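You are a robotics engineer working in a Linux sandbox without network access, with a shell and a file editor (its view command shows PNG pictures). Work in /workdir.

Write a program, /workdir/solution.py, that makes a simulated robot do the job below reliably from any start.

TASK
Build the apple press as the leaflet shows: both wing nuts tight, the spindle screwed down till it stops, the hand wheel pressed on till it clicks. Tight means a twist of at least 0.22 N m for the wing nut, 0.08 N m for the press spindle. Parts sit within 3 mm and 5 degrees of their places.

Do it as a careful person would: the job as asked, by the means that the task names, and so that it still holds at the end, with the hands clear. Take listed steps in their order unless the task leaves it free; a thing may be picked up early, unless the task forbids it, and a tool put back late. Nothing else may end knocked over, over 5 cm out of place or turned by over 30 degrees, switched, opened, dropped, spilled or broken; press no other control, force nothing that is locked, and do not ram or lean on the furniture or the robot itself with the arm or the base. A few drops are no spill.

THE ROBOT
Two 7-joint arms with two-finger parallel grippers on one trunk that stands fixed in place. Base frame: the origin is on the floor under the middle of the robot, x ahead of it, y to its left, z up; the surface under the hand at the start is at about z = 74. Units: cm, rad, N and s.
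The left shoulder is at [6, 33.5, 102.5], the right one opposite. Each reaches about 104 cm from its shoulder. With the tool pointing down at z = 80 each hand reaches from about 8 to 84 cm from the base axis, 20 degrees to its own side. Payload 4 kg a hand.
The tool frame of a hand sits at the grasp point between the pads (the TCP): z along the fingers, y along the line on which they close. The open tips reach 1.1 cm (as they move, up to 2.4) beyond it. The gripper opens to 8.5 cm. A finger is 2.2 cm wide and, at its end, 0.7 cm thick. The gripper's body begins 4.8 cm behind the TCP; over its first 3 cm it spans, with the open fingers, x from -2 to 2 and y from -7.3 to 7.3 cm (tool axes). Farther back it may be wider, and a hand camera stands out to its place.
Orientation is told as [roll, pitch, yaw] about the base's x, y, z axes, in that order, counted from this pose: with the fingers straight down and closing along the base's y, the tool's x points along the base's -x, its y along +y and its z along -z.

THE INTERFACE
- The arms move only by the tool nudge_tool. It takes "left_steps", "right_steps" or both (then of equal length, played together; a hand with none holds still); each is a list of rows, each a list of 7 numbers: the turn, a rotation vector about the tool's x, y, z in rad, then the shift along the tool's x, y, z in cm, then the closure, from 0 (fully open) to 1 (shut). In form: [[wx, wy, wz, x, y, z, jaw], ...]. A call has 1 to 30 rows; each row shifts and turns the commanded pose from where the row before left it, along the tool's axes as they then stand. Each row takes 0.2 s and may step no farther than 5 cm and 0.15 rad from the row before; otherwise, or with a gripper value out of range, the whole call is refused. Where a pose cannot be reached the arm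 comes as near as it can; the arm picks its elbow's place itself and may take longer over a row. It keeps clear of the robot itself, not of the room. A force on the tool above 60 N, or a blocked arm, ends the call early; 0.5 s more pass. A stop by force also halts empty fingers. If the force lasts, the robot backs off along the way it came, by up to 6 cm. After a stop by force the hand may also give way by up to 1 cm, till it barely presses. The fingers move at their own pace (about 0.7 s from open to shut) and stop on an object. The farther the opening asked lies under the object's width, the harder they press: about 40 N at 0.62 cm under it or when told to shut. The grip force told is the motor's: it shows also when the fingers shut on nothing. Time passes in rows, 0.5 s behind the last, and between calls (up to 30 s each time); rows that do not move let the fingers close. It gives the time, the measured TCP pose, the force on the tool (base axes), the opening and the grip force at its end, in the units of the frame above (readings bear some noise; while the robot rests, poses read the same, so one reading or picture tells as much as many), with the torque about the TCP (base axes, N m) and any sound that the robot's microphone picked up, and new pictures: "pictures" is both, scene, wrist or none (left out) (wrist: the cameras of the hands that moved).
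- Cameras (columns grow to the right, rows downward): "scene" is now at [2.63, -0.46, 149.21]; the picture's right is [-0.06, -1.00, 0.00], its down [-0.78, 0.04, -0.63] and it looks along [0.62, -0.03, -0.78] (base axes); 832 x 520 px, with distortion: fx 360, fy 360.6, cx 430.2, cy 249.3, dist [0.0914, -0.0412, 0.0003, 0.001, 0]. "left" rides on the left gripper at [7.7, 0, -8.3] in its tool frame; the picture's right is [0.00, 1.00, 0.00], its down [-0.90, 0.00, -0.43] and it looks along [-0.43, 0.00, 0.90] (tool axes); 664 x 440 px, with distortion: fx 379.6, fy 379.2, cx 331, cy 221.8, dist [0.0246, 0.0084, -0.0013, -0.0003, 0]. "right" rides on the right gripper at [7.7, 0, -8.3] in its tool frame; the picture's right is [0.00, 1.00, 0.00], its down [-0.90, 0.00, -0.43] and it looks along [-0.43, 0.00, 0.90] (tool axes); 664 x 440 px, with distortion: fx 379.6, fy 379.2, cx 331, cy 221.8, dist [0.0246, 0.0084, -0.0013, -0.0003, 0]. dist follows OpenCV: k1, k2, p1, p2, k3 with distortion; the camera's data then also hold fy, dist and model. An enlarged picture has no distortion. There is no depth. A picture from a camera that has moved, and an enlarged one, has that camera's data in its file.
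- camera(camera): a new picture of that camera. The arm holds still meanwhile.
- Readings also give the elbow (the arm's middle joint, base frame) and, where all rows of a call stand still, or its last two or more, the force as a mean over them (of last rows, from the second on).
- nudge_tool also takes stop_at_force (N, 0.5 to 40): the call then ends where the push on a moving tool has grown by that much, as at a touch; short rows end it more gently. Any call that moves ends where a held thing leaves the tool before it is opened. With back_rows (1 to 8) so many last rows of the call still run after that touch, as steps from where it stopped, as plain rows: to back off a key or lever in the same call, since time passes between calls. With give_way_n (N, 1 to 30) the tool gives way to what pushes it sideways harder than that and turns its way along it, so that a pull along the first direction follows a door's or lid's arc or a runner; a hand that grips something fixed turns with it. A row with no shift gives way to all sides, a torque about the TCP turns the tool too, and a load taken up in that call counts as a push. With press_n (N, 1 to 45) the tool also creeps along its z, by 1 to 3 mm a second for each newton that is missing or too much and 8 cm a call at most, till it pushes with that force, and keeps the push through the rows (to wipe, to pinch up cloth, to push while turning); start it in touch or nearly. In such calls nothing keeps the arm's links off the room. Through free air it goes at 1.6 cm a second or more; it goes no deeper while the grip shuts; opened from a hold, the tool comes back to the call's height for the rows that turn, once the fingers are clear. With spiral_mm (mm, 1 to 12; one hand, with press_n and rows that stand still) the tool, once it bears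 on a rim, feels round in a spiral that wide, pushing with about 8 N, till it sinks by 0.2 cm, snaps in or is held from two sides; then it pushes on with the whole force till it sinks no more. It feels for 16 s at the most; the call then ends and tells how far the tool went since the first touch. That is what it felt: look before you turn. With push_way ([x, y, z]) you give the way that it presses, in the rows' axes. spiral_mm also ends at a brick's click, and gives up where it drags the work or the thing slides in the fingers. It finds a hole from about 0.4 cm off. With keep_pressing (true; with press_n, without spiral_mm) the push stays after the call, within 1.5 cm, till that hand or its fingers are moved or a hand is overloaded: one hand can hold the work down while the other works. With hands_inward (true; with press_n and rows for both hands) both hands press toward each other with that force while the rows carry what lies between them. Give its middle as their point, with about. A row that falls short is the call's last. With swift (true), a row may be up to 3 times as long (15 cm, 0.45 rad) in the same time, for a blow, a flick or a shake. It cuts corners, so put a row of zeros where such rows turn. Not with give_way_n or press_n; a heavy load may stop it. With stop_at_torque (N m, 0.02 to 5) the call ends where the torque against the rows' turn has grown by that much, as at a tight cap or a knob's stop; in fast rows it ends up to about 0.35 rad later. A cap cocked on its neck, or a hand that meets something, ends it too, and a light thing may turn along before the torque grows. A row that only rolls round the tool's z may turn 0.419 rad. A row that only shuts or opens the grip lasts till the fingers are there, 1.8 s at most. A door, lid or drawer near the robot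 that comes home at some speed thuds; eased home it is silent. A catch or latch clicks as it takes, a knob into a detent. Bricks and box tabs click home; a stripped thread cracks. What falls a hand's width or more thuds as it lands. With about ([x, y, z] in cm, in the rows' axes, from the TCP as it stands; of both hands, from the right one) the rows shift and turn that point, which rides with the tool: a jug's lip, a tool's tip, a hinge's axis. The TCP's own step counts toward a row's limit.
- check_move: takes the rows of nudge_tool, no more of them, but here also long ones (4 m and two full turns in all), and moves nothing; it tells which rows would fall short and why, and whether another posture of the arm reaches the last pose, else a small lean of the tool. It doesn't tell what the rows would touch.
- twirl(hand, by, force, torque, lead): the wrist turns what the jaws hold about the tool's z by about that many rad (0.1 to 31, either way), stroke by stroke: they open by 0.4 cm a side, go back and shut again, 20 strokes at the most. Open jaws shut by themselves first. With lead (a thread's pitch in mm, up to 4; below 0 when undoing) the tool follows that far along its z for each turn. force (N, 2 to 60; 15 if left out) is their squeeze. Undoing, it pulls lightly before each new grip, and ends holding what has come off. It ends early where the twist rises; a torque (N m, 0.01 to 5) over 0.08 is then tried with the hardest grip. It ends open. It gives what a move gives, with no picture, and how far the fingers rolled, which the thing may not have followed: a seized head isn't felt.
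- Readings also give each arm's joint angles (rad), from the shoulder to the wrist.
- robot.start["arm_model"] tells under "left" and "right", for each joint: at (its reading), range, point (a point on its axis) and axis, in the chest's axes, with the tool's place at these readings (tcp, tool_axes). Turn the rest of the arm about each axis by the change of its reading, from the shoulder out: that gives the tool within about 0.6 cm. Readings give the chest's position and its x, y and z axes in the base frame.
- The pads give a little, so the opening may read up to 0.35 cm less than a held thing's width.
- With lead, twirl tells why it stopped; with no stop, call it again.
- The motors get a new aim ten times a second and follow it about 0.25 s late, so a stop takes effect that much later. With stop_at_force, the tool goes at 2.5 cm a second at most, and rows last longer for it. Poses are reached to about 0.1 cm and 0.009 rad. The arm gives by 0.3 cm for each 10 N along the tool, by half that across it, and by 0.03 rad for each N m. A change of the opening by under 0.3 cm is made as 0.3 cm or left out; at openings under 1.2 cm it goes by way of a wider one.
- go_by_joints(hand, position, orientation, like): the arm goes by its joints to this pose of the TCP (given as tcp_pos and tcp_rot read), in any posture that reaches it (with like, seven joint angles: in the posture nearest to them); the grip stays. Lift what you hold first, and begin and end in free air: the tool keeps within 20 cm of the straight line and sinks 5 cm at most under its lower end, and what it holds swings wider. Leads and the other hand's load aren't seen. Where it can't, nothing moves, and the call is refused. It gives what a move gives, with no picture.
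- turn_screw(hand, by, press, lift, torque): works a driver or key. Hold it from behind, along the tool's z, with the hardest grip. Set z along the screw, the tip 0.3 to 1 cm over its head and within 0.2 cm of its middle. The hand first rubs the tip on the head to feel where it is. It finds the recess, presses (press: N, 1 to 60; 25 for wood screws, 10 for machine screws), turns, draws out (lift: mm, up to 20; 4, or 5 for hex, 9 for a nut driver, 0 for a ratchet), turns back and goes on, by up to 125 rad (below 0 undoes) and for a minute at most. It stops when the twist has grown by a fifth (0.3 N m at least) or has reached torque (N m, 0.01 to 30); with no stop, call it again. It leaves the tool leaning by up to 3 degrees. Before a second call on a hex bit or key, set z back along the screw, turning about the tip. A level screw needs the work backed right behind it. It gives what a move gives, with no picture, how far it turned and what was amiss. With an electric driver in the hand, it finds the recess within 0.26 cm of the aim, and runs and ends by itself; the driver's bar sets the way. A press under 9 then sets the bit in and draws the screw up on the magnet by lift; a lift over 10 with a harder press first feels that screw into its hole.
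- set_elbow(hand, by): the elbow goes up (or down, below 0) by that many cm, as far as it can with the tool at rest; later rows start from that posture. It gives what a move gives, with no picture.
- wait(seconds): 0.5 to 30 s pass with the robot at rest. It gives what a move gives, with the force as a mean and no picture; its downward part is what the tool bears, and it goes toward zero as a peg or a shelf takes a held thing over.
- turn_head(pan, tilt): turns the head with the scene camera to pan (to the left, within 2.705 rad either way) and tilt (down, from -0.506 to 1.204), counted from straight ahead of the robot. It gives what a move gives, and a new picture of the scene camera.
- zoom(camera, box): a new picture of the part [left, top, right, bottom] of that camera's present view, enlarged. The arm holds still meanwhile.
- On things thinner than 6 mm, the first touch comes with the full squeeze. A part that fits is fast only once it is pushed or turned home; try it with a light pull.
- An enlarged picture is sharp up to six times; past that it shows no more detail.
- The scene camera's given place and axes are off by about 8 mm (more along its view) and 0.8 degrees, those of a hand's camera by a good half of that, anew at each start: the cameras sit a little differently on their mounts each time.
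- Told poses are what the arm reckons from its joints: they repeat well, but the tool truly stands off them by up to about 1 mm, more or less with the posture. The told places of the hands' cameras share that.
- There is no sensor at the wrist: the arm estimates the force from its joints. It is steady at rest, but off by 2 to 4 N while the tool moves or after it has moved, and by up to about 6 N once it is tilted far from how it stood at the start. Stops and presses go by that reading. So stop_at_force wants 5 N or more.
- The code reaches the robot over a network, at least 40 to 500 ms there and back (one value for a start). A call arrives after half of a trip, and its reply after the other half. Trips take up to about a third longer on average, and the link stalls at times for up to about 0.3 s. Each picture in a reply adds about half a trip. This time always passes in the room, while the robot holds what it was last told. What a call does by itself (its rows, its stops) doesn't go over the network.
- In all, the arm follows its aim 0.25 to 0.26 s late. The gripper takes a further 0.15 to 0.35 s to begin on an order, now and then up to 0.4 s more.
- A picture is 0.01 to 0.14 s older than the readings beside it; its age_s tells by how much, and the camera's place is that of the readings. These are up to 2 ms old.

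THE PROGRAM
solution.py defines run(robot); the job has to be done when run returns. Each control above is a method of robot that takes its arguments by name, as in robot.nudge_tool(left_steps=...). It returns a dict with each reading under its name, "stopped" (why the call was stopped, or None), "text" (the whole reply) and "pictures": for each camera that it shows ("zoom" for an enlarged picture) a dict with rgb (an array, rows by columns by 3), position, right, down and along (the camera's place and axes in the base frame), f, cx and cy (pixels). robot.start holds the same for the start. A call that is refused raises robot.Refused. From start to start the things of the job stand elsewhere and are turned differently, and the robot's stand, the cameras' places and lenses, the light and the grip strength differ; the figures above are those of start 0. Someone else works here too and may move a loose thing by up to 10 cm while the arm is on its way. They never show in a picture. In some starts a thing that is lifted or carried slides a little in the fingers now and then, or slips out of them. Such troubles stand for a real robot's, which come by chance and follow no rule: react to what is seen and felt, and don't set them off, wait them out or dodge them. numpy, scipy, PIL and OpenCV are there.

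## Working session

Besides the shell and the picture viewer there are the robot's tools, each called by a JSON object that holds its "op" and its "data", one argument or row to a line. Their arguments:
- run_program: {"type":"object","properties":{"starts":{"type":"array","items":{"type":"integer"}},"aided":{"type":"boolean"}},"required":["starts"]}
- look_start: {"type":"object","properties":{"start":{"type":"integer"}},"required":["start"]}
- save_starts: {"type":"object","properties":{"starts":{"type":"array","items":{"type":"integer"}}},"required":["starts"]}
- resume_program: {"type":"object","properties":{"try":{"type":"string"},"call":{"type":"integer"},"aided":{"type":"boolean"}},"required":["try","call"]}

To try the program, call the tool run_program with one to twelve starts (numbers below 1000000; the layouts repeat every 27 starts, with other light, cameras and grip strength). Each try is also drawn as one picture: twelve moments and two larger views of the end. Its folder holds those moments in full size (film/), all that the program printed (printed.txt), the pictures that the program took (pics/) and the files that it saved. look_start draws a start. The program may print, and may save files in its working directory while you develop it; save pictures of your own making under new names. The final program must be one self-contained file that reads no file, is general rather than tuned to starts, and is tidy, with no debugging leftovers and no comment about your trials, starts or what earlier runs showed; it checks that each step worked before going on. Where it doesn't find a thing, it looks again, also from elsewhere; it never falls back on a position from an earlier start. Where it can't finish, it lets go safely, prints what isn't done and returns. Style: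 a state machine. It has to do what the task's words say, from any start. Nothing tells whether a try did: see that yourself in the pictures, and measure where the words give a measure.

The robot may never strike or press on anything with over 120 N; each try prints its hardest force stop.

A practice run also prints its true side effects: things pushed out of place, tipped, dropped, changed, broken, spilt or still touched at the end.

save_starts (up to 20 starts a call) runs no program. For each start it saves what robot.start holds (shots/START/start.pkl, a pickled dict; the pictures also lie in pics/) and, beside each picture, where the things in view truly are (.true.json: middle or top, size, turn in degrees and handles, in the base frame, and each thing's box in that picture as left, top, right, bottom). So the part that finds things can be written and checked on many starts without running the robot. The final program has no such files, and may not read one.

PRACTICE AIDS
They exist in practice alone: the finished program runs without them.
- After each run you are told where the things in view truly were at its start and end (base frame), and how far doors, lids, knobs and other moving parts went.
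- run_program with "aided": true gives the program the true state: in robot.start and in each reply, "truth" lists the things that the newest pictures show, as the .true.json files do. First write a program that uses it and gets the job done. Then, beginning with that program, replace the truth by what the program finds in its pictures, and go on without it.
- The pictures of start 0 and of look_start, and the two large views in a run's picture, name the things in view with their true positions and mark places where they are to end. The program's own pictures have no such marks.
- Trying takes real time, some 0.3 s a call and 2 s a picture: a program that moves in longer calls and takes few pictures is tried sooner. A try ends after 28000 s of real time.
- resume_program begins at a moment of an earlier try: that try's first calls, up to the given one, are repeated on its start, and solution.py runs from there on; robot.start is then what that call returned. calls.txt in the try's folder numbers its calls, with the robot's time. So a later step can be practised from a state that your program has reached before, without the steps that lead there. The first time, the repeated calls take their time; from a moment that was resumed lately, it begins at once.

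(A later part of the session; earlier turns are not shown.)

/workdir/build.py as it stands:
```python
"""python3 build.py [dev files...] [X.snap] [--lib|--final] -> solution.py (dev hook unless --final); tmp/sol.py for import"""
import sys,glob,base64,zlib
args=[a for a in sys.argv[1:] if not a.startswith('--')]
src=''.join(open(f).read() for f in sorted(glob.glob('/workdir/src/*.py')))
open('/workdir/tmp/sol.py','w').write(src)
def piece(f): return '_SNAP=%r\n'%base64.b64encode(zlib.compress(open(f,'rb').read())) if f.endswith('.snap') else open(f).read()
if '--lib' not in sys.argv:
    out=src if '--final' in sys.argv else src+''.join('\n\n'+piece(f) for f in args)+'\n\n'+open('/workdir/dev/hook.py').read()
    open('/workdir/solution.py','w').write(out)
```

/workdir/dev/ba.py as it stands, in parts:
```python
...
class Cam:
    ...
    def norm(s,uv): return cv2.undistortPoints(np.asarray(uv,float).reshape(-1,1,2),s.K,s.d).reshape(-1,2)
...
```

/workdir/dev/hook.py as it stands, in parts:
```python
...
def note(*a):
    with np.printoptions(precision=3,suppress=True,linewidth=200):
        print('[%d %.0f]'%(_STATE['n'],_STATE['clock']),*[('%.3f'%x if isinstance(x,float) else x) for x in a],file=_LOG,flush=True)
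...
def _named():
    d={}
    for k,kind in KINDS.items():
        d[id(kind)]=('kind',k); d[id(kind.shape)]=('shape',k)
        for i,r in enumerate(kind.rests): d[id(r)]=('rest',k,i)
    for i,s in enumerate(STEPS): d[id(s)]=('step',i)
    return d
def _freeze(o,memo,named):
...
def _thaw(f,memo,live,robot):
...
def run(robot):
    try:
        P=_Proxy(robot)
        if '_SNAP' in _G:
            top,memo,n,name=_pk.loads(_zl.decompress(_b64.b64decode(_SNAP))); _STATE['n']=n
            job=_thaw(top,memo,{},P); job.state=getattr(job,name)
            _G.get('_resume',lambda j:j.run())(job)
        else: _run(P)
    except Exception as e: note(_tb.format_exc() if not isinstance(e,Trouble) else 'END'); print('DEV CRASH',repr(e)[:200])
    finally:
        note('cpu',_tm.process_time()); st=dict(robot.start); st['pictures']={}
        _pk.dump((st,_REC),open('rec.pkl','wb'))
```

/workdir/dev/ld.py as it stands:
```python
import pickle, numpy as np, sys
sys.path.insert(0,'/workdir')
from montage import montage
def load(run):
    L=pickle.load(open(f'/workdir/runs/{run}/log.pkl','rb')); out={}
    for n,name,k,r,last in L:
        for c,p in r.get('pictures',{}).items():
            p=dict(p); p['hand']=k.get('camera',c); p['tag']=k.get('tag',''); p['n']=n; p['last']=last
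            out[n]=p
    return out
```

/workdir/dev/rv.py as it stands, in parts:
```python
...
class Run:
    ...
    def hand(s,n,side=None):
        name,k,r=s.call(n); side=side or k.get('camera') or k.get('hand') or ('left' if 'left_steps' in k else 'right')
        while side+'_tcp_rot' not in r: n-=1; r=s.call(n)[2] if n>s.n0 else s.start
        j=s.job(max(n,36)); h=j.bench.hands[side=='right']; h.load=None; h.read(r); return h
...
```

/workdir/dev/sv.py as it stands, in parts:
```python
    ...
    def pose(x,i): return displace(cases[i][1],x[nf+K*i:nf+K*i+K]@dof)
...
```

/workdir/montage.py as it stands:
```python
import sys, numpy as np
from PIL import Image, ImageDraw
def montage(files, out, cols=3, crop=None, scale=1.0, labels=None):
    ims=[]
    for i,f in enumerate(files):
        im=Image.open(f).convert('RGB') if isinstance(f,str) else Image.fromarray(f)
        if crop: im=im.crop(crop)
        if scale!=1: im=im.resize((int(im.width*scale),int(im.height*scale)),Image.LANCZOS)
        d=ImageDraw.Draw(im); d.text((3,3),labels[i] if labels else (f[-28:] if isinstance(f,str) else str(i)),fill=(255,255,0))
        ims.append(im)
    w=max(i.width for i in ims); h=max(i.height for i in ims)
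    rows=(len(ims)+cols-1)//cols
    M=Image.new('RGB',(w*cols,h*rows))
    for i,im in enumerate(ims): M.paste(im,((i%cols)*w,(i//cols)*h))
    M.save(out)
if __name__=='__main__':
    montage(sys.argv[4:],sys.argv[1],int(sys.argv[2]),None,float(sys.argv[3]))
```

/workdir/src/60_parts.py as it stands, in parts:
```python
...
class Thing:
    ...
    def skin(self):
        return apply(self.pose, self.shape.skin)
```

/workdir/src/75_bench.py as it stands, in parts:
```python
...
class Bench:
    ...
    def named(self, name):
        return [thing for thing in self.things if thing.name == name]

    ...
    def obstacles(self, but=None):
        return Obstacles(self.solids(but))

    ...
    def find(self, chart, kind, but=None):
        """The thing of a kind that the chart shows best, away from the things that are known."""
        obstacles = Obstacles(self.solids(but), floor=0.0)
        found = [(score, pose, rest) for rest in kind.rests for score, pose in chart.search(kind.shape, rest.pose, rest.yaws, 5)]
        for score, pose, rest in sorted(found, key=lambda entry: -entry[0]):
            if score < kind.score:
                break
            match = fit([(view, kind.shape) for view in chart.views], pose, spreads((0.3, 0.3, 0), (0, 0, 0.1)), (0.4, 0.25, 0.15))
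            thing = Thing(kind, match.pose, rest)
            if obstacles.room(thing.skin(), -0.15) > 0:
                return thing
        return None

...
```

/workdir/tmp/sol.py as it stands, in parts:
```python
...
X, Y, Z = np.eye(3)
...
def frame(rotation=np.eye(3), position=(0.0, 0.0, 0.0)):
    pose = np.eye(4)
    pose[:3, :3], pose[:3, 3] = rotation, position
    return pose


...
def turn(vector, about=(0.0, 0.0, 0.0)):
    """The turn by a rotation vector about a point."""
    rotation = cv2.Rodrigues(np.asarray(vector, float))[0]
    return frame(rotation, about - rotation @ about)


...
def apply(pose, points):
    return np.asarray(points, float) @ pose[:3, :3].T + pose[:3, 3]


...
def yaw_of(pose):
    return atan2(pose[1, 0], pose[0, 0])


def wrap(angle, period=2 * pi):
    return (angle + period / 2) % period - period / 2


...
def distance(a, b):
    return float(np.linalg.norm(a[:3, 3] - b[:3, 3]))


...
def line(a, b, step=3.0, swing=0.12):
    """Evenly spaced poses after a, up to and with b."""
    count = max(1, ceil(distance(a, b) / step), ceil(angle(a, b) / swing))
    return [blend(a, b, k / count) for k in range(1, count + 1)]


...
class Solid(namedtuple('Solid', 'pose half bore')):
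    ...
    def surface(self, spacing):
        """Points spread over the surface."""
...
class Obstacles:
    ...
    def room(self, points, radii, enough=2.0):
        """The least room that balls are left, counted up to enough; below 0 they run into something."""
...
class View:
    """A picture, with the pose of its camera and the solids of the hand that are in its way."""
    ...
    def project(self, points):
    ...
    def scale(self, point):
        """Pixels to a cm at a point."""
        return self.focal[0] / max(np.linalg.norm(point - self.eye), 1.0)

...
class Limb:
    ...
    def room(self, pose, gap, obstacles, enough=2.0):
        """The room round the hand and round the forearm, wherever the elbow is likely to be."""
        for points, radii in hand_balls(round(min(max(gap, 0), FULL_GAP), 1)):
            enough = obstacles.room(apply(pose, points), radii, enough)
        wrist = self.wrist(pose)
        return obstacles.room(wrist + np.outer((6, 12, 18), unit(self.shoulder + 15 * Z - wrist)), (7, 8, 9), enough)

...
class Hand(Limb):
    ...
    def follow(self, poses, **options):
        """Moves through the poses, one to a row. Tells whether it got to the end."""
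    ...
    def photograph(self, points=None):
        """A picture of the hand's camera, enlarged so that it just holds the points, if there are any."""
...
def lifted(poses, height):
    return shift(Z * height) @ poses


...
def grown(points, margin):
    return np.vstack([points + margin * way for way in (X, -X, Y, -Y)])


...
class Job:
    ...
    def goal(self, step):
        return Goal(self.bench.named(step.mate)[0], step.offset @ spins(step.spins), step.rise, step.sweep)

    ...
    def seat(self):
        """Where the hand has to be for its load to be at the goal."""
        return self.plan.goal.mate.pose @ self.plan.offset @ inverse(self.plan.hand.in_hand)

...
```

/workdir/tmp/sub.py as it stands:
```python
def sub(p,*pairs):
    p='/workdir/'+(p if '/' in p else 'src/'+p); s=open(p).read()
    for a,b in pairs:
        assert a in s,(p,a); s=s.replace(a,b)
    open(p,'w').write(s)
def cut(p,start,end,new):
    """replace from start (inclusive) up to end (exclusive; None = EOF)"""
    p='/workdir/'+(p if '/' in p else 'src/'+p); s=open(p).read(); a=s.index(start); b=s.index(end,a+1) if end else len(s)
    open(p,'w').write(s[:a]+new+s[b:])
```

```bash
cd /workdir && for s in 1 5 12 16 23 4; do echo == $s; grep 'find ' runs/014_start$s/log.txt | cut -c1-120; tail -4 runs/014_start$s/log.txt | cut -c1-200; done; cat dev/sv.py; ls pics start0 start0/pics
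```

```text
== 1
[36 64]    find base (array([67.483,  5.011, 74.   ]), 0, '')
[36 64]    find leaflet (array([88.505, -4.438, 74.   ]), -4, '')
[36 64]    find rack (array([54.874, 38.112, 74.   ]), 1, '')
[36 64]    find pan (array([ 75.39 , -21.353,  74.   ]), 174, '')
[36 64]    find hoop (array([70.702, 27.467, 74.   ]), 0, '')
[36 64]    find plate (array([72.124, 45.604, 74.   ]), 0, '')
[36 64]    find stand (array([ 66.987, -34.517,  74.   ]), 0, '')
[36 64]    find beam (array([ 53.607, -20.166,  74.   ]), 36, '')
[36 64]    find wheel (array([ 85.827, -35.045,  74.   ]), 0, '')
[36 64]    find spindle (array([ 50.205, -35.932,  74.57 ]), 67, '')
[36 64]    find cup (array([ 71.013, -45.811,  74.   ]), 0, '')
[36 64]    find nut (array([46.241,  0.264, 74.75 ]), 121, '')
[36 64]    find nut (array([46.241,  0.264, 74.75 ]), 121, '')
[318 641]    truth cross beam [0.017 0.089 0.05 ] 90.000 tilt 0 [92.4, 94.4]
[318 641] !! TROUBLE in choose : no plan
[318 641] END
[318 641] cpu 45.785
== 5
[35 66]    find base (array([67.583, 10.121, 74.   ]), 0, '')
[35 66]    find leaflet (array([90.6  , 21.005, 74.   ]), -10, '')
[35 66]    find rack (array([54.083, 37.997, 74.   ]), 154, '')
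[35 66]    find pan (array([ 72.869, -13.262,  74.   ]), 0, '')
[35 66]    find hoop (array([73.197, 37.103, 74.   ]), 0, '')
[35 66]    find plate (array([71.34 , 56.491, 74.   ]), 0, '')
[35 66]    find stand (array([ 67.035, -29.534,  74.   ]), 0, '')
[35 66]    find beam (array([ 48.575, -16.606,  74.   ]), 4, '')
[35 66]    find wheel (array([ 75.236, -27.277,  74.   ]), 0, '')
[35 66]    find spindle (array([ 56.254, -12.915,  74.57 ]), -6, '')
[35 66]    find cup (array([ 62.736, -43.825,  74.   ]), 0, '')
[35 66]    find nut (array([ 54.643, -29.223,  74.75 ]), 46, '')
[35 66]    find nut (array([ 54.643, -29.223,  74.75 ]), 46, '')
[314 647]    truth cross beam [ 0.017 -0.021  0.05 ] -90.000 tilt 0 [92.4, 94.4]
[314 647] !! TROUBLE in choose : no plan
[314 647] END
[314 647] cpu 44.728
== 12
[36 56]    find base (array([67.551, -5.04 , 74.   ]), 0, '')
[36 56]    find leaflet (array([ 88.268, -11.733,  74.   ]), 1, '')
[36 56]    find rack (array([54.23 , 21.623, 74.   ]), 166, '')
[36 56]    find pan (array([ 74.406, -30.479,  74.   ]), 89, '')
[36 56]    find hoop (array([72.675, 18.741, 74.   ]), 0, '')
[36 56]    find plate (array([76.944, 34.295, 74.   ]), 0, '')
[36 56]    find stand (array([ 67.032, -44.454,  74.   ]), 0, '')
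[36 56]    find beam (array([ 47.111, -37.188,  74.   ]), 172, '')
[36 56]    find wheel (array([ 54.374, -55.525,  74.   ]), 0, '')
[36 56]    find spindle (array([ 51.801, -48.311,  74.57 ]), 144, '')
[36 56]    find cup (array([ 69.21 , -52.241,  74.   ]), 0, '')
[36 56]    find nut (array([48.335,  2.2  , 74.75 ]), -142, '')
[36 56]    find nut (array([48.335,  2.2  , 74.75 ]), -142, '')
[303 574]    truth cross beam [-0.151 -0.06   0.05 ] 90.000 tilt 0 [92.4, 94.4]
[303 574] !! TROUBLE in choose : no plan
[303 574] END
[303 574] cpu 41.175
== 16
[35 57]    find base (array([67.752, 14.926, 74.   ]), 0, '')
[35 57]    find leaflet (array([89.82 ,  6.956, 74.   ]), 0, '')
[35 57]    find rack (array([57.447, 46.118, 74.   ]), 5, '')
[35 57]    find pan (array([72.104, -9.436, 74.   ]), -174, '')
[35 57]    find hoop (array([78.29 , 36.877, 74.   ]), 0, '')
[35 57]    find plate (array([83.466, 60.434, 74.   ]), 0, '')
[35 57]    find stand (array([ 67.1  , -24.448,  74.   ]), 0, '')
[35 57]    find beam (array([ 48.703, -12.296,  74.   ]), 6, '')
[35 57]    find wheel (array([ 79.033, -26.059,  74.   ]), 0, '')
[35 57]    find spindle (array([77.747,  4.326, 74.57 ]), 92, '')
[35 57]    find cup (array([ 53.357, -36.947,  74.   ]), 0, '')
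[35 57]    find nut (array([79.959, 11.055, 74.75 ]), 53, '')
[35 57]    find nut (array([79.959, 11.055, 74.75 ]), 53, '')
[309 603]    truth cross beam [-0.152  0.174  0.05 ] -90.000 tilt 0 [92.4, 94.4]
[309 603] !! TROUBLE in choose : no plan
[309 603] END
[309 603] cpu 45.943
== 23
[35 69]    find base (array([67.743, 10.149, 74.   ]), 0, '')
[35 69]    find leaflet (array([90.654, 15.354, 74.   ]), -7, '')
[35 69]    find rack (array([61.563, 34.877, 74.   ]), 176, '')
[35 69]    find pan (array([ 71.963, -14.206,  74.   ]), -177, '')
[35 69]    find hoop (array([77.561, 32.438, 74.   ]), 0, '')
[35 69]    find plate (array([56.101, 56.865, 74.   ]), 0, '')
[35 69]    find stand (array([ 67.129, -29.396,  74.   ]), 0, '')
[35 69]    find beam (array([ 48.402, -20.36 ,  74.   ]), 178, '')
[35 69]    find wheel (array([ 93.73 , -22.406,  74.   ]), 0, '')
[35 69]    find spindle (array([ 72.337, -30.105,  74.57 ]), 92, '')
[35 69]    find cup (array([ 61.754, -41.977,  74.   ]), 0, '')
[35 69]    find nut (array([50.195, 31.92 , 74.75 ]), -1, '')
[35 69]    find nut (array([50.195, 31.92 , 74.75 ]), -1, '')
[299 654]    truth cross beam [-0.143 -0.049  0.05 ] -90.000 tilt 0 [92.4, 94.4]
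[299 654] !! TROUBLE in choose : no plan
[299 654] END
[299 654] cpu 39.459
== 4
[36 62]    find base (array([67.477,  4.938, 74.   ]), 0, '')
[36 62]    find leaflet (array([89.301, -0.453, 74.   ]), -6, '')
[36 62]    find rack (array([57.13 , 34.856, 74.   ]), 1, '')
[36 62]    find pan (array([ 73.082, -19.882,  74.   ]), -168, '')
[36 62]    find hoop (array([74.045, 25.892, 74.   ]), 0, '')
[36 62]    find plate (array([72.27 , 44.799, 74.   ]), 0, '')
[36 62]    find stand (array([ 66.985, -34.539,  74.   ]), 0, '')
[36 62]    find beam (array([ 54.201, -21.912,  74.   ]), 4, '')
[36 62]    find wheel (array([ 58.017, -46.521,  74.   ]), 0, '')
[36 62]    find spindle (array([ 85.164, -33.001,  74.57 ]), 62, '')
[36 62]    find cup (array([ 68.437, -46.258,  74.   ]), 0, '')
[36 62]    find nut (array([ 79.57 , -38.155,  74.75 ]), 125, '')
[36 62]    find nut (array([ 79.57 , -38.155,  74.75 ]), 125, '')
[115 224]     stop at 2.174
[115 224] !! TROUBLE in insert : blocked
[115 224] END
[115 224] cpu 23.218
import sys,pickle,time,json,glob; sys.path[:0]=['/workdir/tmp','/workdir/dev','/workdir']
from sol import *
from montage import montage
np.set_printoptions(precision=3,suppress=True,linewidth=170)
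STARTS=(0,1,3,4,5,7,10,12,15,16,20,23,25)
def survey(s):
    S=pickle.load(open(glob.glob(f'/workdir/runs/0[01][09]_start{s}/survey.pkl')[0],'rb')); f,l=hand_solids(8.5); V=[]
    for h,p,T in S['views']:
        v=View(p,S['corr'][h],[x.moved(T) for x in f+l]); v.rgb=p['rgb']; V.append(v)
    return V
def overlay(v,items,rgb=None,r=0.7):
    im=(v.rgb if rgb is None else rgb).copy()
    for shape,pose,others in items:
        for u in v.project(v.outline(shape,pose,others)[0]): cv2.circle(im,(int(u[0]*16),int(u[1]*16)),int(r*16),(0,255,255),-1,cv2.LINE_AA,4)
    return im
def mosaic(V,z=75,cell=0.2,low=(38,-75),high=(105,75)):
    g=np.stack(np.meshgrid(np.arange(high[1],low[1],-cell),np.arange(high[0],low[0],-cell))[::-1],-1); P=np.dstack([g,np.full(g.shape[:2],z)])
    out=np.zeros(P.shape,np.uint8); best=np.zeros(P.shape[:2])
    for v in V:
        w=v.shows(P.reshape(-1,3)).reshape(best.shape)*unit(v.eye-P)[...,2]; m=w>best; out[m]=sample(v.rgb,v.project(P))[m]; best=np.maximum(best,w)
    return out
from ld import load
_P=None
def close(n):
    global _P
    _P=_P or load('004_start0'); p=_P[n]; h=p['hand']
    c={'right':[-0.0018,-0.0045,-0.0044,-0.512,-0.12,0.05],'left':[-0.0155,-0.0015,-0.0013,-0.25,-0.12,0.0]}[h]
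    T=frame(Rotation.from_euler('xyz',p['last'][h+'_tcp_rot']).as_matrix(),p['last'][h+'_tcp_pos'])@DOWN; f,l=hand_solids(8.5)
    v=View(p,shift(c[3:])@turn(c[:3]),[x.moved(T) for x in f+l]); v.rgb=p['rgb']; return v
from scipy.optimize import least_squares
def measure(cases,build,par,free,spans=(0.25,0.15,0.1,0.06,0.05),dof=LEVEL,quiet=False):
    """cases: list of [views, pose]; build(par)->Shape (same point count!)"""
    par=dict(par); nf=len(free); K=len(dof); x=np.r_[[par[k] for k in free],np.zeros(K*len(cases))]
    def un(x): q=dict(par); q.update(zip(free,x[:nf])); return q
    def pose(x,i): return displace(cases[i][1],x[nf+K*i:nf+K*i+K]@dof)
    for sp in spans:
        sh=build(un(x)); obs=[]
        for i,(V,_) in enumerate(cases):
            T=pose(x,i)
            for v in V:
                e=moved(sh.outline(apply(inverse(T),v.eye)),T); m=v.shows(e[:,:3],sh.placed(T))
                if m.sum()<5: continue
                u=v.project(e[m,:3]); t=unit(v.project(e[m,:3]+.01*e[m,3:])-u); n=np.c_[-t[:,1],t[:,0]]
                o,c=v.nearest_edges(u,n,max(1.5,sp*v.scale(T[:3,3]))); obs.append((i,v,m,u+n*o[:,None],n,c))
        def res(x):
            s=build(un(x)); R=[]
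            for i,v,m,e,n,c in obs:
                T=pose(x,i); R.append(((v.project(apply(T,s.outline(apply(inverse(T),v.eye))[m,:3]))-e)*n).sum(1)*c)
            return np.concatenate(R+[(x-x0)*0.5])
        x0=x.copy(); x=least_squares(res,x,loss='cauchy',f_scale=0.6,max_nfev=8).x
    par=un(x); r=res(x)
    if not quiet: print({k:round(float(par[k]),3) for k in free},'med %.2f'%np.median(np.abs(r[r!=0])))
    return par,[pose(x,i) for i in range(len(cases))]
def Ring(r,z,at=(0,0),n=60,gap=0.):
    a=gap+(2*pi-2*gap)*(np.arange(n)+.5)/n; return np.c_[at[0]+r*np.cos(a),at[1]+r*np.sin(a),np.full(n,z),-np.sin(a),np.cos(a),0*a]
def Seg(a,b,n=10):
    a,b=np.array(a,float),np.array(b,float); return np.c_[a+(b-a)*((np.arange(n)[:,None]+.5)/n),np.tile(unit(b-a),(n,1))]
def Rect(xs,ys,z,n=20):
    c=[(xs[i],ys[j],z) for i,j in ((0,0),(1,0),(1,1),(0,1),(0,0))]; return np.vstack([Seg(a,b,n) for a,b in zip(c,c[1:])])
class Sh(Shape):
    def __init__(s,solids,edges,barrels=()): s.solids=list(solids); s.edges=np.vstack(edges); s.barrels=list(barrels); s.marks=[]
    def outline(s,eye):
        L=[s.edges]
        for b in s.barrels:
            t=eye[:2]-b.at; sp=acos(min(1,b.radius/hypot(*t)))
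            for side in (-1,1):
                f=(*b.at,0)+b.radius*heading(atan2(t[1],t[0])+side*sp); L.append(Seg(f+Z*b.zs[0],f+Z*b.zs[1],12))
        return np.vstack(L)
pics:

start0:
pics

start0/pics:
000_left.json
000_left.png
000_right.json
000_right.png
000_scene.json
000_scene.png
```

```bash
cd /workdir
ls runs/004_start0/pics | head -80; ls runs/003_start0/pics | head -40; ls runs/001_start0/pics | head; python3 - <<'E'
import json
d=json.load(open('/workdir/shots/1/pics/000_right.true.json')) if __import__('os').path.exists('/workdir/shots/1/pics/000_right.true.json') else None
print(json.dumps(d)[:1500])
E
```

```text
000_left.json
000_left.png
000_right.json
000_right.png
000_scene.json
000_scene.png
003_zoom.json
003_zoom.png
004_zoom.json
004_zoom.png
007_zoom.json
007_zoom.png
010_zoom.json
010_zoom.png
011_zoom.json
011_zoom.png
014_zoom.json
014_zoom.png
018_right.json
018_right.png
022_right.json
022_right.png
026_right.json
026_right.png
029_right.json
029_right.png
033_right.json
033_right.png
037_right.json
037_right.png
040_right.json
040_right.png
044_zoom.json
044_zoom.png
047_zoom.json
047_zoom.png
051_zoom.json
051_zoom.png
054_zoom.json
054_zoom.png
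058_zoom.json
058_zoom.png
061_zoom.json
061_zoom.png
064_zoom.json
064_zoom.png
068_zoom.json
068_zoom.png
071_zoom.json
071_zoom.png
075_zoom.json
075_zoom.png
078_zoom.json
078_zoom.png
082_zoom.json
082_zoom.png
086_zoom.json
086_zoom.png
089_zoom.json
089_zoom.png
093_zoom.json
093_zoom.png
096_zoom.json
096_zoom.png
097_zoom.json
097_zoom.png
104_zoom.json
104_zoom.png
107_zoom.json
107_zoom.png
111_zoom.json
111_zoom.png
114_zoom.json
114_zoom.png
120_right.json
120_right.png
124_right.json
124_right.png
127_zoom.json
127_zoom.png
000_left.json
000_left.png
000_right.json
000_right.png
000_scene.json
000_scene.png
002_right.json
002_right.png
006_right.json
006_right.png
010_right.json
010_right.png
012_right.json
012_right.png
013_right.json
013_right.png
014_right.json
014_right.png
016_right.json
016_right.png
017_right.json
017_right.png
018_right.json
018_right.png
020_zoom.json
020_zoom.png
021_right.json
021_right.png
022_right.json
022_right.png
023_right.json
023_right.png
023_scene.json
023_scene.png
000_left.json
000_left.png
000_right.json
000_right.png
000_scene.json
000_scene.png
001_zoom.json
001_zoom.png
002_zoom.json
002_zoom.png
{"time_s": 0.0, "things": [{"name": "steel juice cup", "centre": [71.0, -45.8, 75.8], "size": [4.8, 4.8, 3.6], "yaw": -87.0, "tilt": 0, "foot_top_z": [74.0, 77.6], "box": [56, 321, 110, 369]}, {"name": "juice pan", "centre": [74.0, -21.1, 75.3], "size": [16.0, 18.8, 2.6], "yaw": -96.0, "tilt": 0, "foot_top_z": [74.0, 76.6], "box": [217, 294, 337, 415]}, {"name": "basket stave", "centre": [52.0, 46.2, 79.1], "size": [2.6, 0.9, 9.0], "yaw": -89.0, "tilt": 0, "foot_top_z": [74.6, 83.6]}, {"name": "basket stave", "centre": [52.1, 42.2, 79.1], "size": [2.6, 0.9, 9.0], "yaw": -89.0, "tilt": 0, "foot_top_z": [74.6, 83.6]}, {"name":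 "basket stave", "centre": [52.2, 38.2, 79.1], "size": [2.6, 0.9, 9.0], "yaw": -89.0, "tilt": 0, "foot_top_z": [74.6, 83.6]}, {"name": "basket stave", "centre": [52.3, 34.2, 79.1], "size": [2.6, 0.9, 9.0], "yaw": -89.0, "tilt": 0, "foot_top_z": [74.6, 83.6]}, {"name": "basket stave", "centre": [52.4, 30.2, 79.1], "size": [2.6, 0.9, 9.0], "yaw": -89.0, "tilt": 0, "foot_top_z": [74.6, 83.6]}, {"name": "basket stave", "centre": [57.0, 46.3, 79.1], "size": [2.6, 0.9, 9.0], "yaw": -89.0, "tilt": 0, "foot_top_z": [74.6, 83.6]}, {"name": "basket stave", "centre": [57.1, 42.3, 79.1], "size": [2.6, 0.9, 9.0], "yaw": -89.0, "tilt": 0, "foot_top_z": [74.6, 83.6]}, {"name": "basket stave", "centre": [57.2, 38.3, 79.1], "size": [2.6, 0.9, 9.0], "yaw": -89.0, "tilt": 0, "foot_top_z": [74.6, 83.6]}, {"name": "basket stave", "centre": [57.3, 34.3, 79.1], "size": [2.6, 0.9
```

View /workdir/runs/014_start1/film.png

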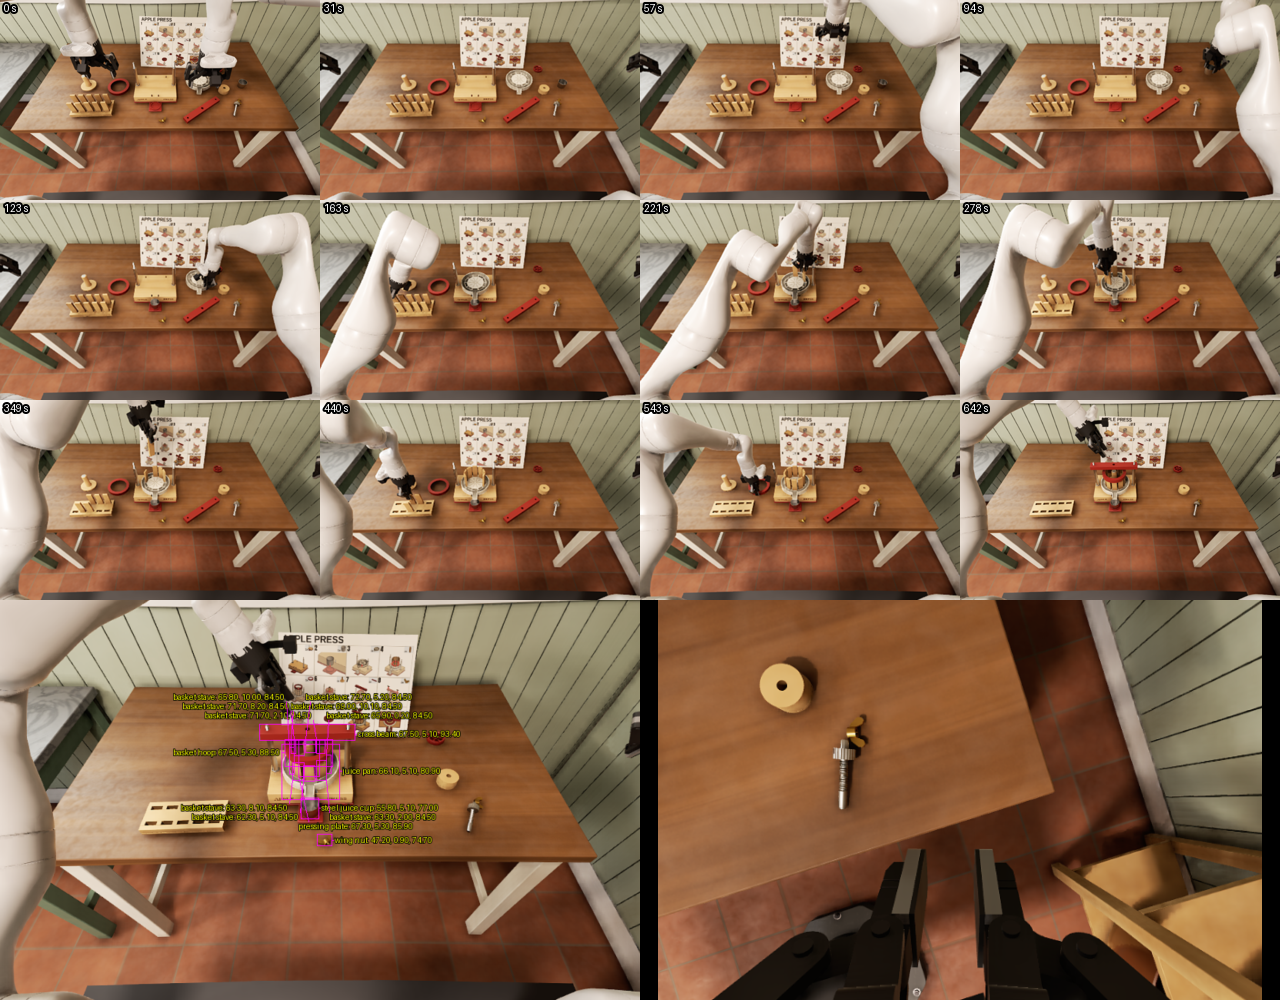

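```bash
cd /workdir/tmp && cat > ed.py <<'E'
from sub import *
sub('75_bench.py',("            if obstacles.room(thing.skin(), -0.15) > 0:\n",
"            if min(obstacles.room(thing.skin(), -0.15), obstacles.room(thing.core(), 0.0)) > 0:\n"))
sub('60_parts.py',("        return apply(self.pose, self.shape.skin)\n","""        return apply(self.pose, self.shape.skin)

    def core(self):
        return apply(self.pose, np.vstack([solid.surface(0.5) for solid in self.shape.solids]))
"""))
E
cat > ed.py <<'E'
from sub import *
sub('75_bench.py',("            if obstacles.room(thing.skin(), -0.15) > 0:\n",
"            twins = [other for other in self.named(kind.name) if other is not but and distance(other.pose, thing.pose) < 1.2]\n            if not twins and obstacles.room(thing.skin(), -0.15) > 0:\n"))
sub('dev/hook.py',("            top,memo,n,name=_pk.loads(_zl.decompress(_b64.b64decode(_SNAP))); _STATE['n']=n\n            job=_thaw(top,memo,{},P); job.state=getattr(job,name)\n",
"""            cands=[]
            for z in _SNAP:
                top,memo,n,name=_pk.loads(_zl.decompress(_b64.b64decode(z))); job=_thaw(top,memo,{},P); job.state=getattr(job,name)
                cands.append((sum(np.linalg.norm(h.pose[:3,3]-robot.start[h.side+'_tcp_pos']) for h in job.bench.hands if h.side+'_tcp_pos' in robot.start),n,job))
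            e,_STATE['n'],job=min(cands,key=lambda c:c[0]); note('resume, off',e)
"""))
sub('/build.py'[1:] and './build.py',("return '_SNAP=%r\\n'%base64","return '_SNAP=globals().get(\"_SNAP\",[])+[%r]\\n'%base64"))
E
python3 ed.py; cd ..; cat > tmp/x1.py <<'E'
import pickle
F=pickle.load(open('/workdir/tmp/found.pkl','rb'))
print({s:[T.round(4).tolist() for T in F[s]['nut']] for s in (1,5,16,23)})
E
python3 tmp/x1.py > tmp/nuts.txt; python3 build.py --lib; python3 dev/offline.py 1 5 16 23 | cut -c1-600
```

```text
1 [68.  5.] cu:R8/8=0.0 pa:R0/0=0.0 st:L34/34=0.8 st:L12/12=1.1 st:L4/4=0.3 st*:L0/0=3.9 st:R15/15=0.9 st:L12/12=0.4 st:L8/8=0.1 st:L4/4=0.0 st:L4/4=0.0 st:L0/0=0.0 st:L0/0=0.0 ho:L0/0=1.0 pl:L15/15=0.1 be:L28/28=0.8 nu:L28/62=3.6 nu*:R0/0r=7.6 nu:R28/62=1.9 sp:R23/60=0.9 wh:R28/28=1.0 28s
5 [68. 10.] cu:R8/8=0.0 pa*:R0/0=3.1 pa:R15/15=0.1 st:L34/34=0.6 st:L15/15e=0.5 st:L4/4=0.1 st:L15/15=1.7 st:L12/12=0.2 st:L8/8=0.1 st:L0/0=0.0 st:L4/4=0.0 st:L0/0=0.0 st:L0/0=0.0 ho:L0/0=1.0 pl:L15/15=0.1 be:L28/28=0.7 nu:R28/62=1.9 nu:R28/62=1.8 sp:R23/60=0.9 wh:R28/28=1.0 18s
16 [68. 15.] cu:R8/8=0.0 pa:L22/22=0.1 st:L28/28=0.6 st:L4/4=0.4 st:L4/4=0.1 st:L12/12=0.9 st:L8/8=0.1 st:L4/4=0.0 st:L0/0=0.0 st:L0/0=0.0 st:L0/0=0.0 st:L0/0=0.0 ho:L8/8=1.0 pl:L34/34=0.3 be:L22/22=0.7 nu*:L8/8=6.6 nu:R28/62=1.9 nut:--- spindle:--- wh:R34/34=1.1 39s
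23 [68. 10.] cu:R8/8=0.0 pa:R15/15=0.1 st:L34/34=0.7 st:L12/12=0.6 st:L4/4=0.1 st:L12/12=1.7 st:L12/12=0.2 st:L8/8=0.1 st:L0/0=0.0 st:L4/4=0.0 st:L0/0=0.0 st:L0/0=0.0 ho:L8/8=1.0 pl:L15/15=0.1 be:L28/28=0.7 nu*:R0/0r=7.6 nu:L28/62=1.9 nu:R28/62=1.8 sp*:R14/15=3.9 sp:R22/60=0.8 wh:R46/46=1.4 37s
```

```bash
cd /workdir && cat > dev/xlib.py <<'E'
def scene_zoom(job,point,half=7.0):
    r=job.bench.hands[0].robot; p=r.camera(camera='scene')['pictures']['scene']; v=View(p,np.eye(4)); u=v.project(np.array([point],float))[0]; s=v.scale(np.array(point))*half
    s=max(s,69.5); job.win=[int(u[0]-s),int(u[1]-s*.625),int(u[0]+s),int(u[1]+s*.625)]
def snap(job,name,hand=None,pts=None):
    r=job.bench.hands[0].robot
    im=hand.photograph(pts)['rgb'] if hand else r.zoom(camera='scene',box=job.win)['pictures']['zoom']['rgb']
    cv2.imwrite('dbg/x%04d_%s.jpg'%(_STATE['n'],name),im[...,::-1])
def until(job,name):
    while job.state.__name__!=name: job.state=job.state()
def tell(job,tag):
    h=job.plan.hand; T=h.pose@h.in_hand; B=job.plan.goal.mate.pose@job.plan.offset
    note(tag,'d',T[:3,3]-B[:3,3],'yaw',round(np.degrees(wrap(yaw_of(T)-yaw_of(B)))),'F',h.force,'T',h.torque,'gap',h.gap,'sq',h.squeeze)
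def keep(job,name='insert'):
    memo={}; top=_freeze(job,memo,_named()); _pk.dump((top,memo,_STATE['n'],name),open('dbg/%04d_keep.snap'%_STATE['n'],'wb'))
E
(echo -n "_NUTS="; cat tmp/nuts.txt; cat <<'E'
def _resume(job):
    b=job.bench; ns=b.named('nut')
    L=min(_NUTS.values(),key=lambda L:min(distance(np.array(T),ns[0].pose) for T in L))
    for t,T in zip(ns,L): T=np.array(T); t.pose=frame(Rotation.from_matrix(T[:3,:3]).as_matrix(),T[:3,3])
    until(job,'align'); h=job.plan.hand; th=job.plan.thing
    scene_zoom(job,th.pose[:3,3]); snap(job,'above'); snap(job,'hand',h,grown(th.skin(),1.5))
    until(job,'insert'); seat=job.seat(); tell(job,'above')
    h.follow(line(h.aim,lifted(seat,-1.0),0.1),stop_at_force=6); tell(job,'touch'); snap(job,'touch'); snap(job,'hand',h,grown(th.skin(),1.5))
    keep(job)
    c=th.pose[:3,3].copy()
    for k in range(6):
        h.follow([turn(-Z*0.13*i,c)@h.aim for i in (1,2)],press_n=6,push_way=(h.aim[:3,:3].T@-Z).tolist()); tell(job,'turn')
    snap(job,'turned'); snap(job,'hand',h,grown(th.skin(),1.5))
    keep(job)
    h.follow(line(h.aim,lifted(h.aim,0.4),0.1),stop_at_force=8); tell(job,'pull')
    snap(job,'pull'); snap(job,'hand',h,grown(th.skin(),1.5))
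E
) > tmp/x2.py; python3 build.py runs/014_start5/dbg/0314_choose.snap runs/014_start1/dbg/0318_choose.snap dev/xlib.py tmp/x2.py; tail -3 runs/014_start5/calls.txt | cut -c1-200
```

```text
312 645.9 s nudge_tool
313 647.2 s nudge_tool
314 647.5 s camera
```

{"op": "resume_program", "data": {
  "try": "014_start5",
  "call": 314,
  "aided": true
}}

```text
start 5: the program ran to its end; ended at 691 s after 30 calls; force stops 0; side effects: ap beam is still touched; ap nut is still touched; picture: runs/015_start5/film.png
truly, at the start (base frame, cm): steel juice cup middle [62.5, -43.8, 75.8], turned 31.0 degrees; juice pan middle [74.2, -13.2, 75.3], turned 91.0 degrees; basket stave middle [55.1, 46.1, 79.1], turned -115.0 degrees; basket stave middle [53.4, 42.5, 79.1], turned -115.0 degrees; basket stave middle [51.7, 38.8, 79.1], turned -115.0 degrees; basket stave middle [49.9, 35.2, 79.1], turned -115.0 degrees; basket stave middle [48.2, 31.6, 79.1], turned -115.0 degrees; basket stave middle [59.6, 43.9, 79.1], turned -115.0 degrees; basket stave middle [57.9, 40.3, 79.1], turned -115.0 degrees; basket stave middle [56.2, 36.7, 79.1], turned -115.0 degrees; basket stave middle [54.5, 33.1, 79.1], turned -115.0 degrees; basket stave middle [52.8, 29.5, 79.1], turned -115.0 degrees; basket hoop middle [73.0, 37.0, 74.9], turned 168.0 degrees; pressing plate middle [71.2, 56.4, 78.3], turned -128.0 degrees; cross beam middle [48.5, -16.6, 75.0], turned -86.0 degrees; wing nut middle [65.7, -37.2, 74.7], turned -2.0 degrees
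truly, at the end (base frame, cm): steel juice cup middle [55.6, 10.2, 77.0], turned 104.0 degrees; juice pan middle [65.9, 10.0, 80.9], turned -91.0 degrees; basket stave middle [65.6, 5.1, 84.5], turned 160.0 degrees; basket stave middle [65.8, 14.9, 84.5], turned -163.0 degrees; basket stave middle [63.1, 7.0, 84.5], turned 125.0 degrees; basket stave middle [63.2, 13.0, 84.5], turned -127.0 degrees; basket stave middle [62.1, 10.1, 84.5], turned 89.0 degrees; basket stave middle [68.8, 5.0, 84.5], turned -163.0 degrees; basket stave middle [72.5, 9.9, 84.5], turned 88.0 degrees; basket stave middle [68.9, 14.9, 84.5], turned 160.0 degrees; basket stave middle [71.4, 6.8, 84.5], turned -127.0 degrees; basket stave middle [71.5, 13.0, 84.5], turned 124.0 degrees; basket hoop middle [67.5, 10.0, 88.5], turned 138.0 degrees; pressing plate middle [67.4, 10.0, 85.9], turned -160.0 degrees; cross beam middle [67.4, 9.9, 93.4], turned -91.0 degrees; wing nut middle [65.7, -37.2, 74.7], turned -2.0 degrees
```

```bash
cd /workdir; cut -c1-260 runs/015_start5/log.txt; ls runs/015_start5/dbg; rm -f tmp/a.png; python3 montage.py tmp/a.png 3 0.6 runs/015_start5/dbg/*.jpg
```

```text
[314 0] resume, off 0.108
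[314 0] == PLAN 15 nut [ 54.871 -29.267  74.75 ] right w 4.0 cost 1.9 lean 28 62 
[318 657]    match nut sup 0.65 n 156 d [-0.136  0.017  0.053] deg [ 0.   0.  -0.2]
[322 666]    grasp gap 4.000 sq 37.400 F [-0.4  0.7 -2.6] cpu 0
[329 674]    match nut sup 0.53 n 127 d [ 0.043 -0.115 -0.098] deg [-0.4 -0.1  0. ]
[329 674]    match base sup 0.58 n 10 d [0.048 0.005 0.   ] deg [0. 0. 0.]
[330 677]    truth in hand cross beam [ 0.095 10.095 -3.986] tilt 0
[330 677] above d [-0.005  0.027  0.739] yaw 0 F [-0.4  1.7 -3.9] T [0.29 0.18 0.05] gap 4.000 sq 37.400
[331 680]   <nudge_tool> stopped in row 11 (right hand): FORCE F [-1.   1.5 -2.4] T [ 0.25  0.15 -0.02]
[331 680] touch d [-0.022  0.083  0.235] yaw 0 F [-1.   1.5 -2.4] T [ 0.25  0.15 -0.02] gap 4.000 sq 37.200
[334 682] turn d [0.072 0.123 0.203] yaw -15 F [1.8 2.1 5.1] T [ 0.39 -0.02  0.09] gap 4.000 sq 37.500
[335 683] turn d [-0.035 -0.15  -0.468] yaw -30 F [-1.4 -1.6 -2.9] T [ 0.42 -0.1  -0.04] gap 4.000 sq 37.400
[336 684] turn d [-0.462 -0.38  -0.912] yaw -44 F [-9.6 -6.8 -1.3] T [ 0.2  -0.52 -0.08] gap 4.000 sq 37.300
[337 685] turn d [-0.427 -0.332 -1.049] yaw -60 F [-6.3 -6.5  2.1] T [ 0.   -0.35  0.09] gap 4.000 sq 36.000
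[338 687] turn d [-0.486 -0.32  -1.148] yaw -75 F [-3.  -6.8 -9.5] T [ 0.34 -0.25 -0.03] gap 4.000 sq 36.300
[339 688] turn d [-0.424 -0.311 -1.131] yaw -90 F [-9.  -9.5  5.7] T [-0.01 -0.77  0.03] gap 4.000 sq 35.900
[342 690] pull d [-0.434 -0.311 -1.13 ] yaw -90 F [-4.8 -8.3  1.2] T [ 0.09 -0.62  0.03] gap 4.000 sq 35.800
[344 690] cpu 1.655
0314_approach.snap
0314_choose.snap
0318.jpg
0318_grasp.snap
0322_carry.snap
0328_align.snap
0329.jpg
0333_keep.snap
0341_keep.snap
x0327_above.jpg
x0328_hand.jpg
x0332_touch.jpg
x0333_hand.jpg
x0340_turned.jpg
x0341_hand.jpg
x0343_pull.jpg
x0344_hand.jpg
```

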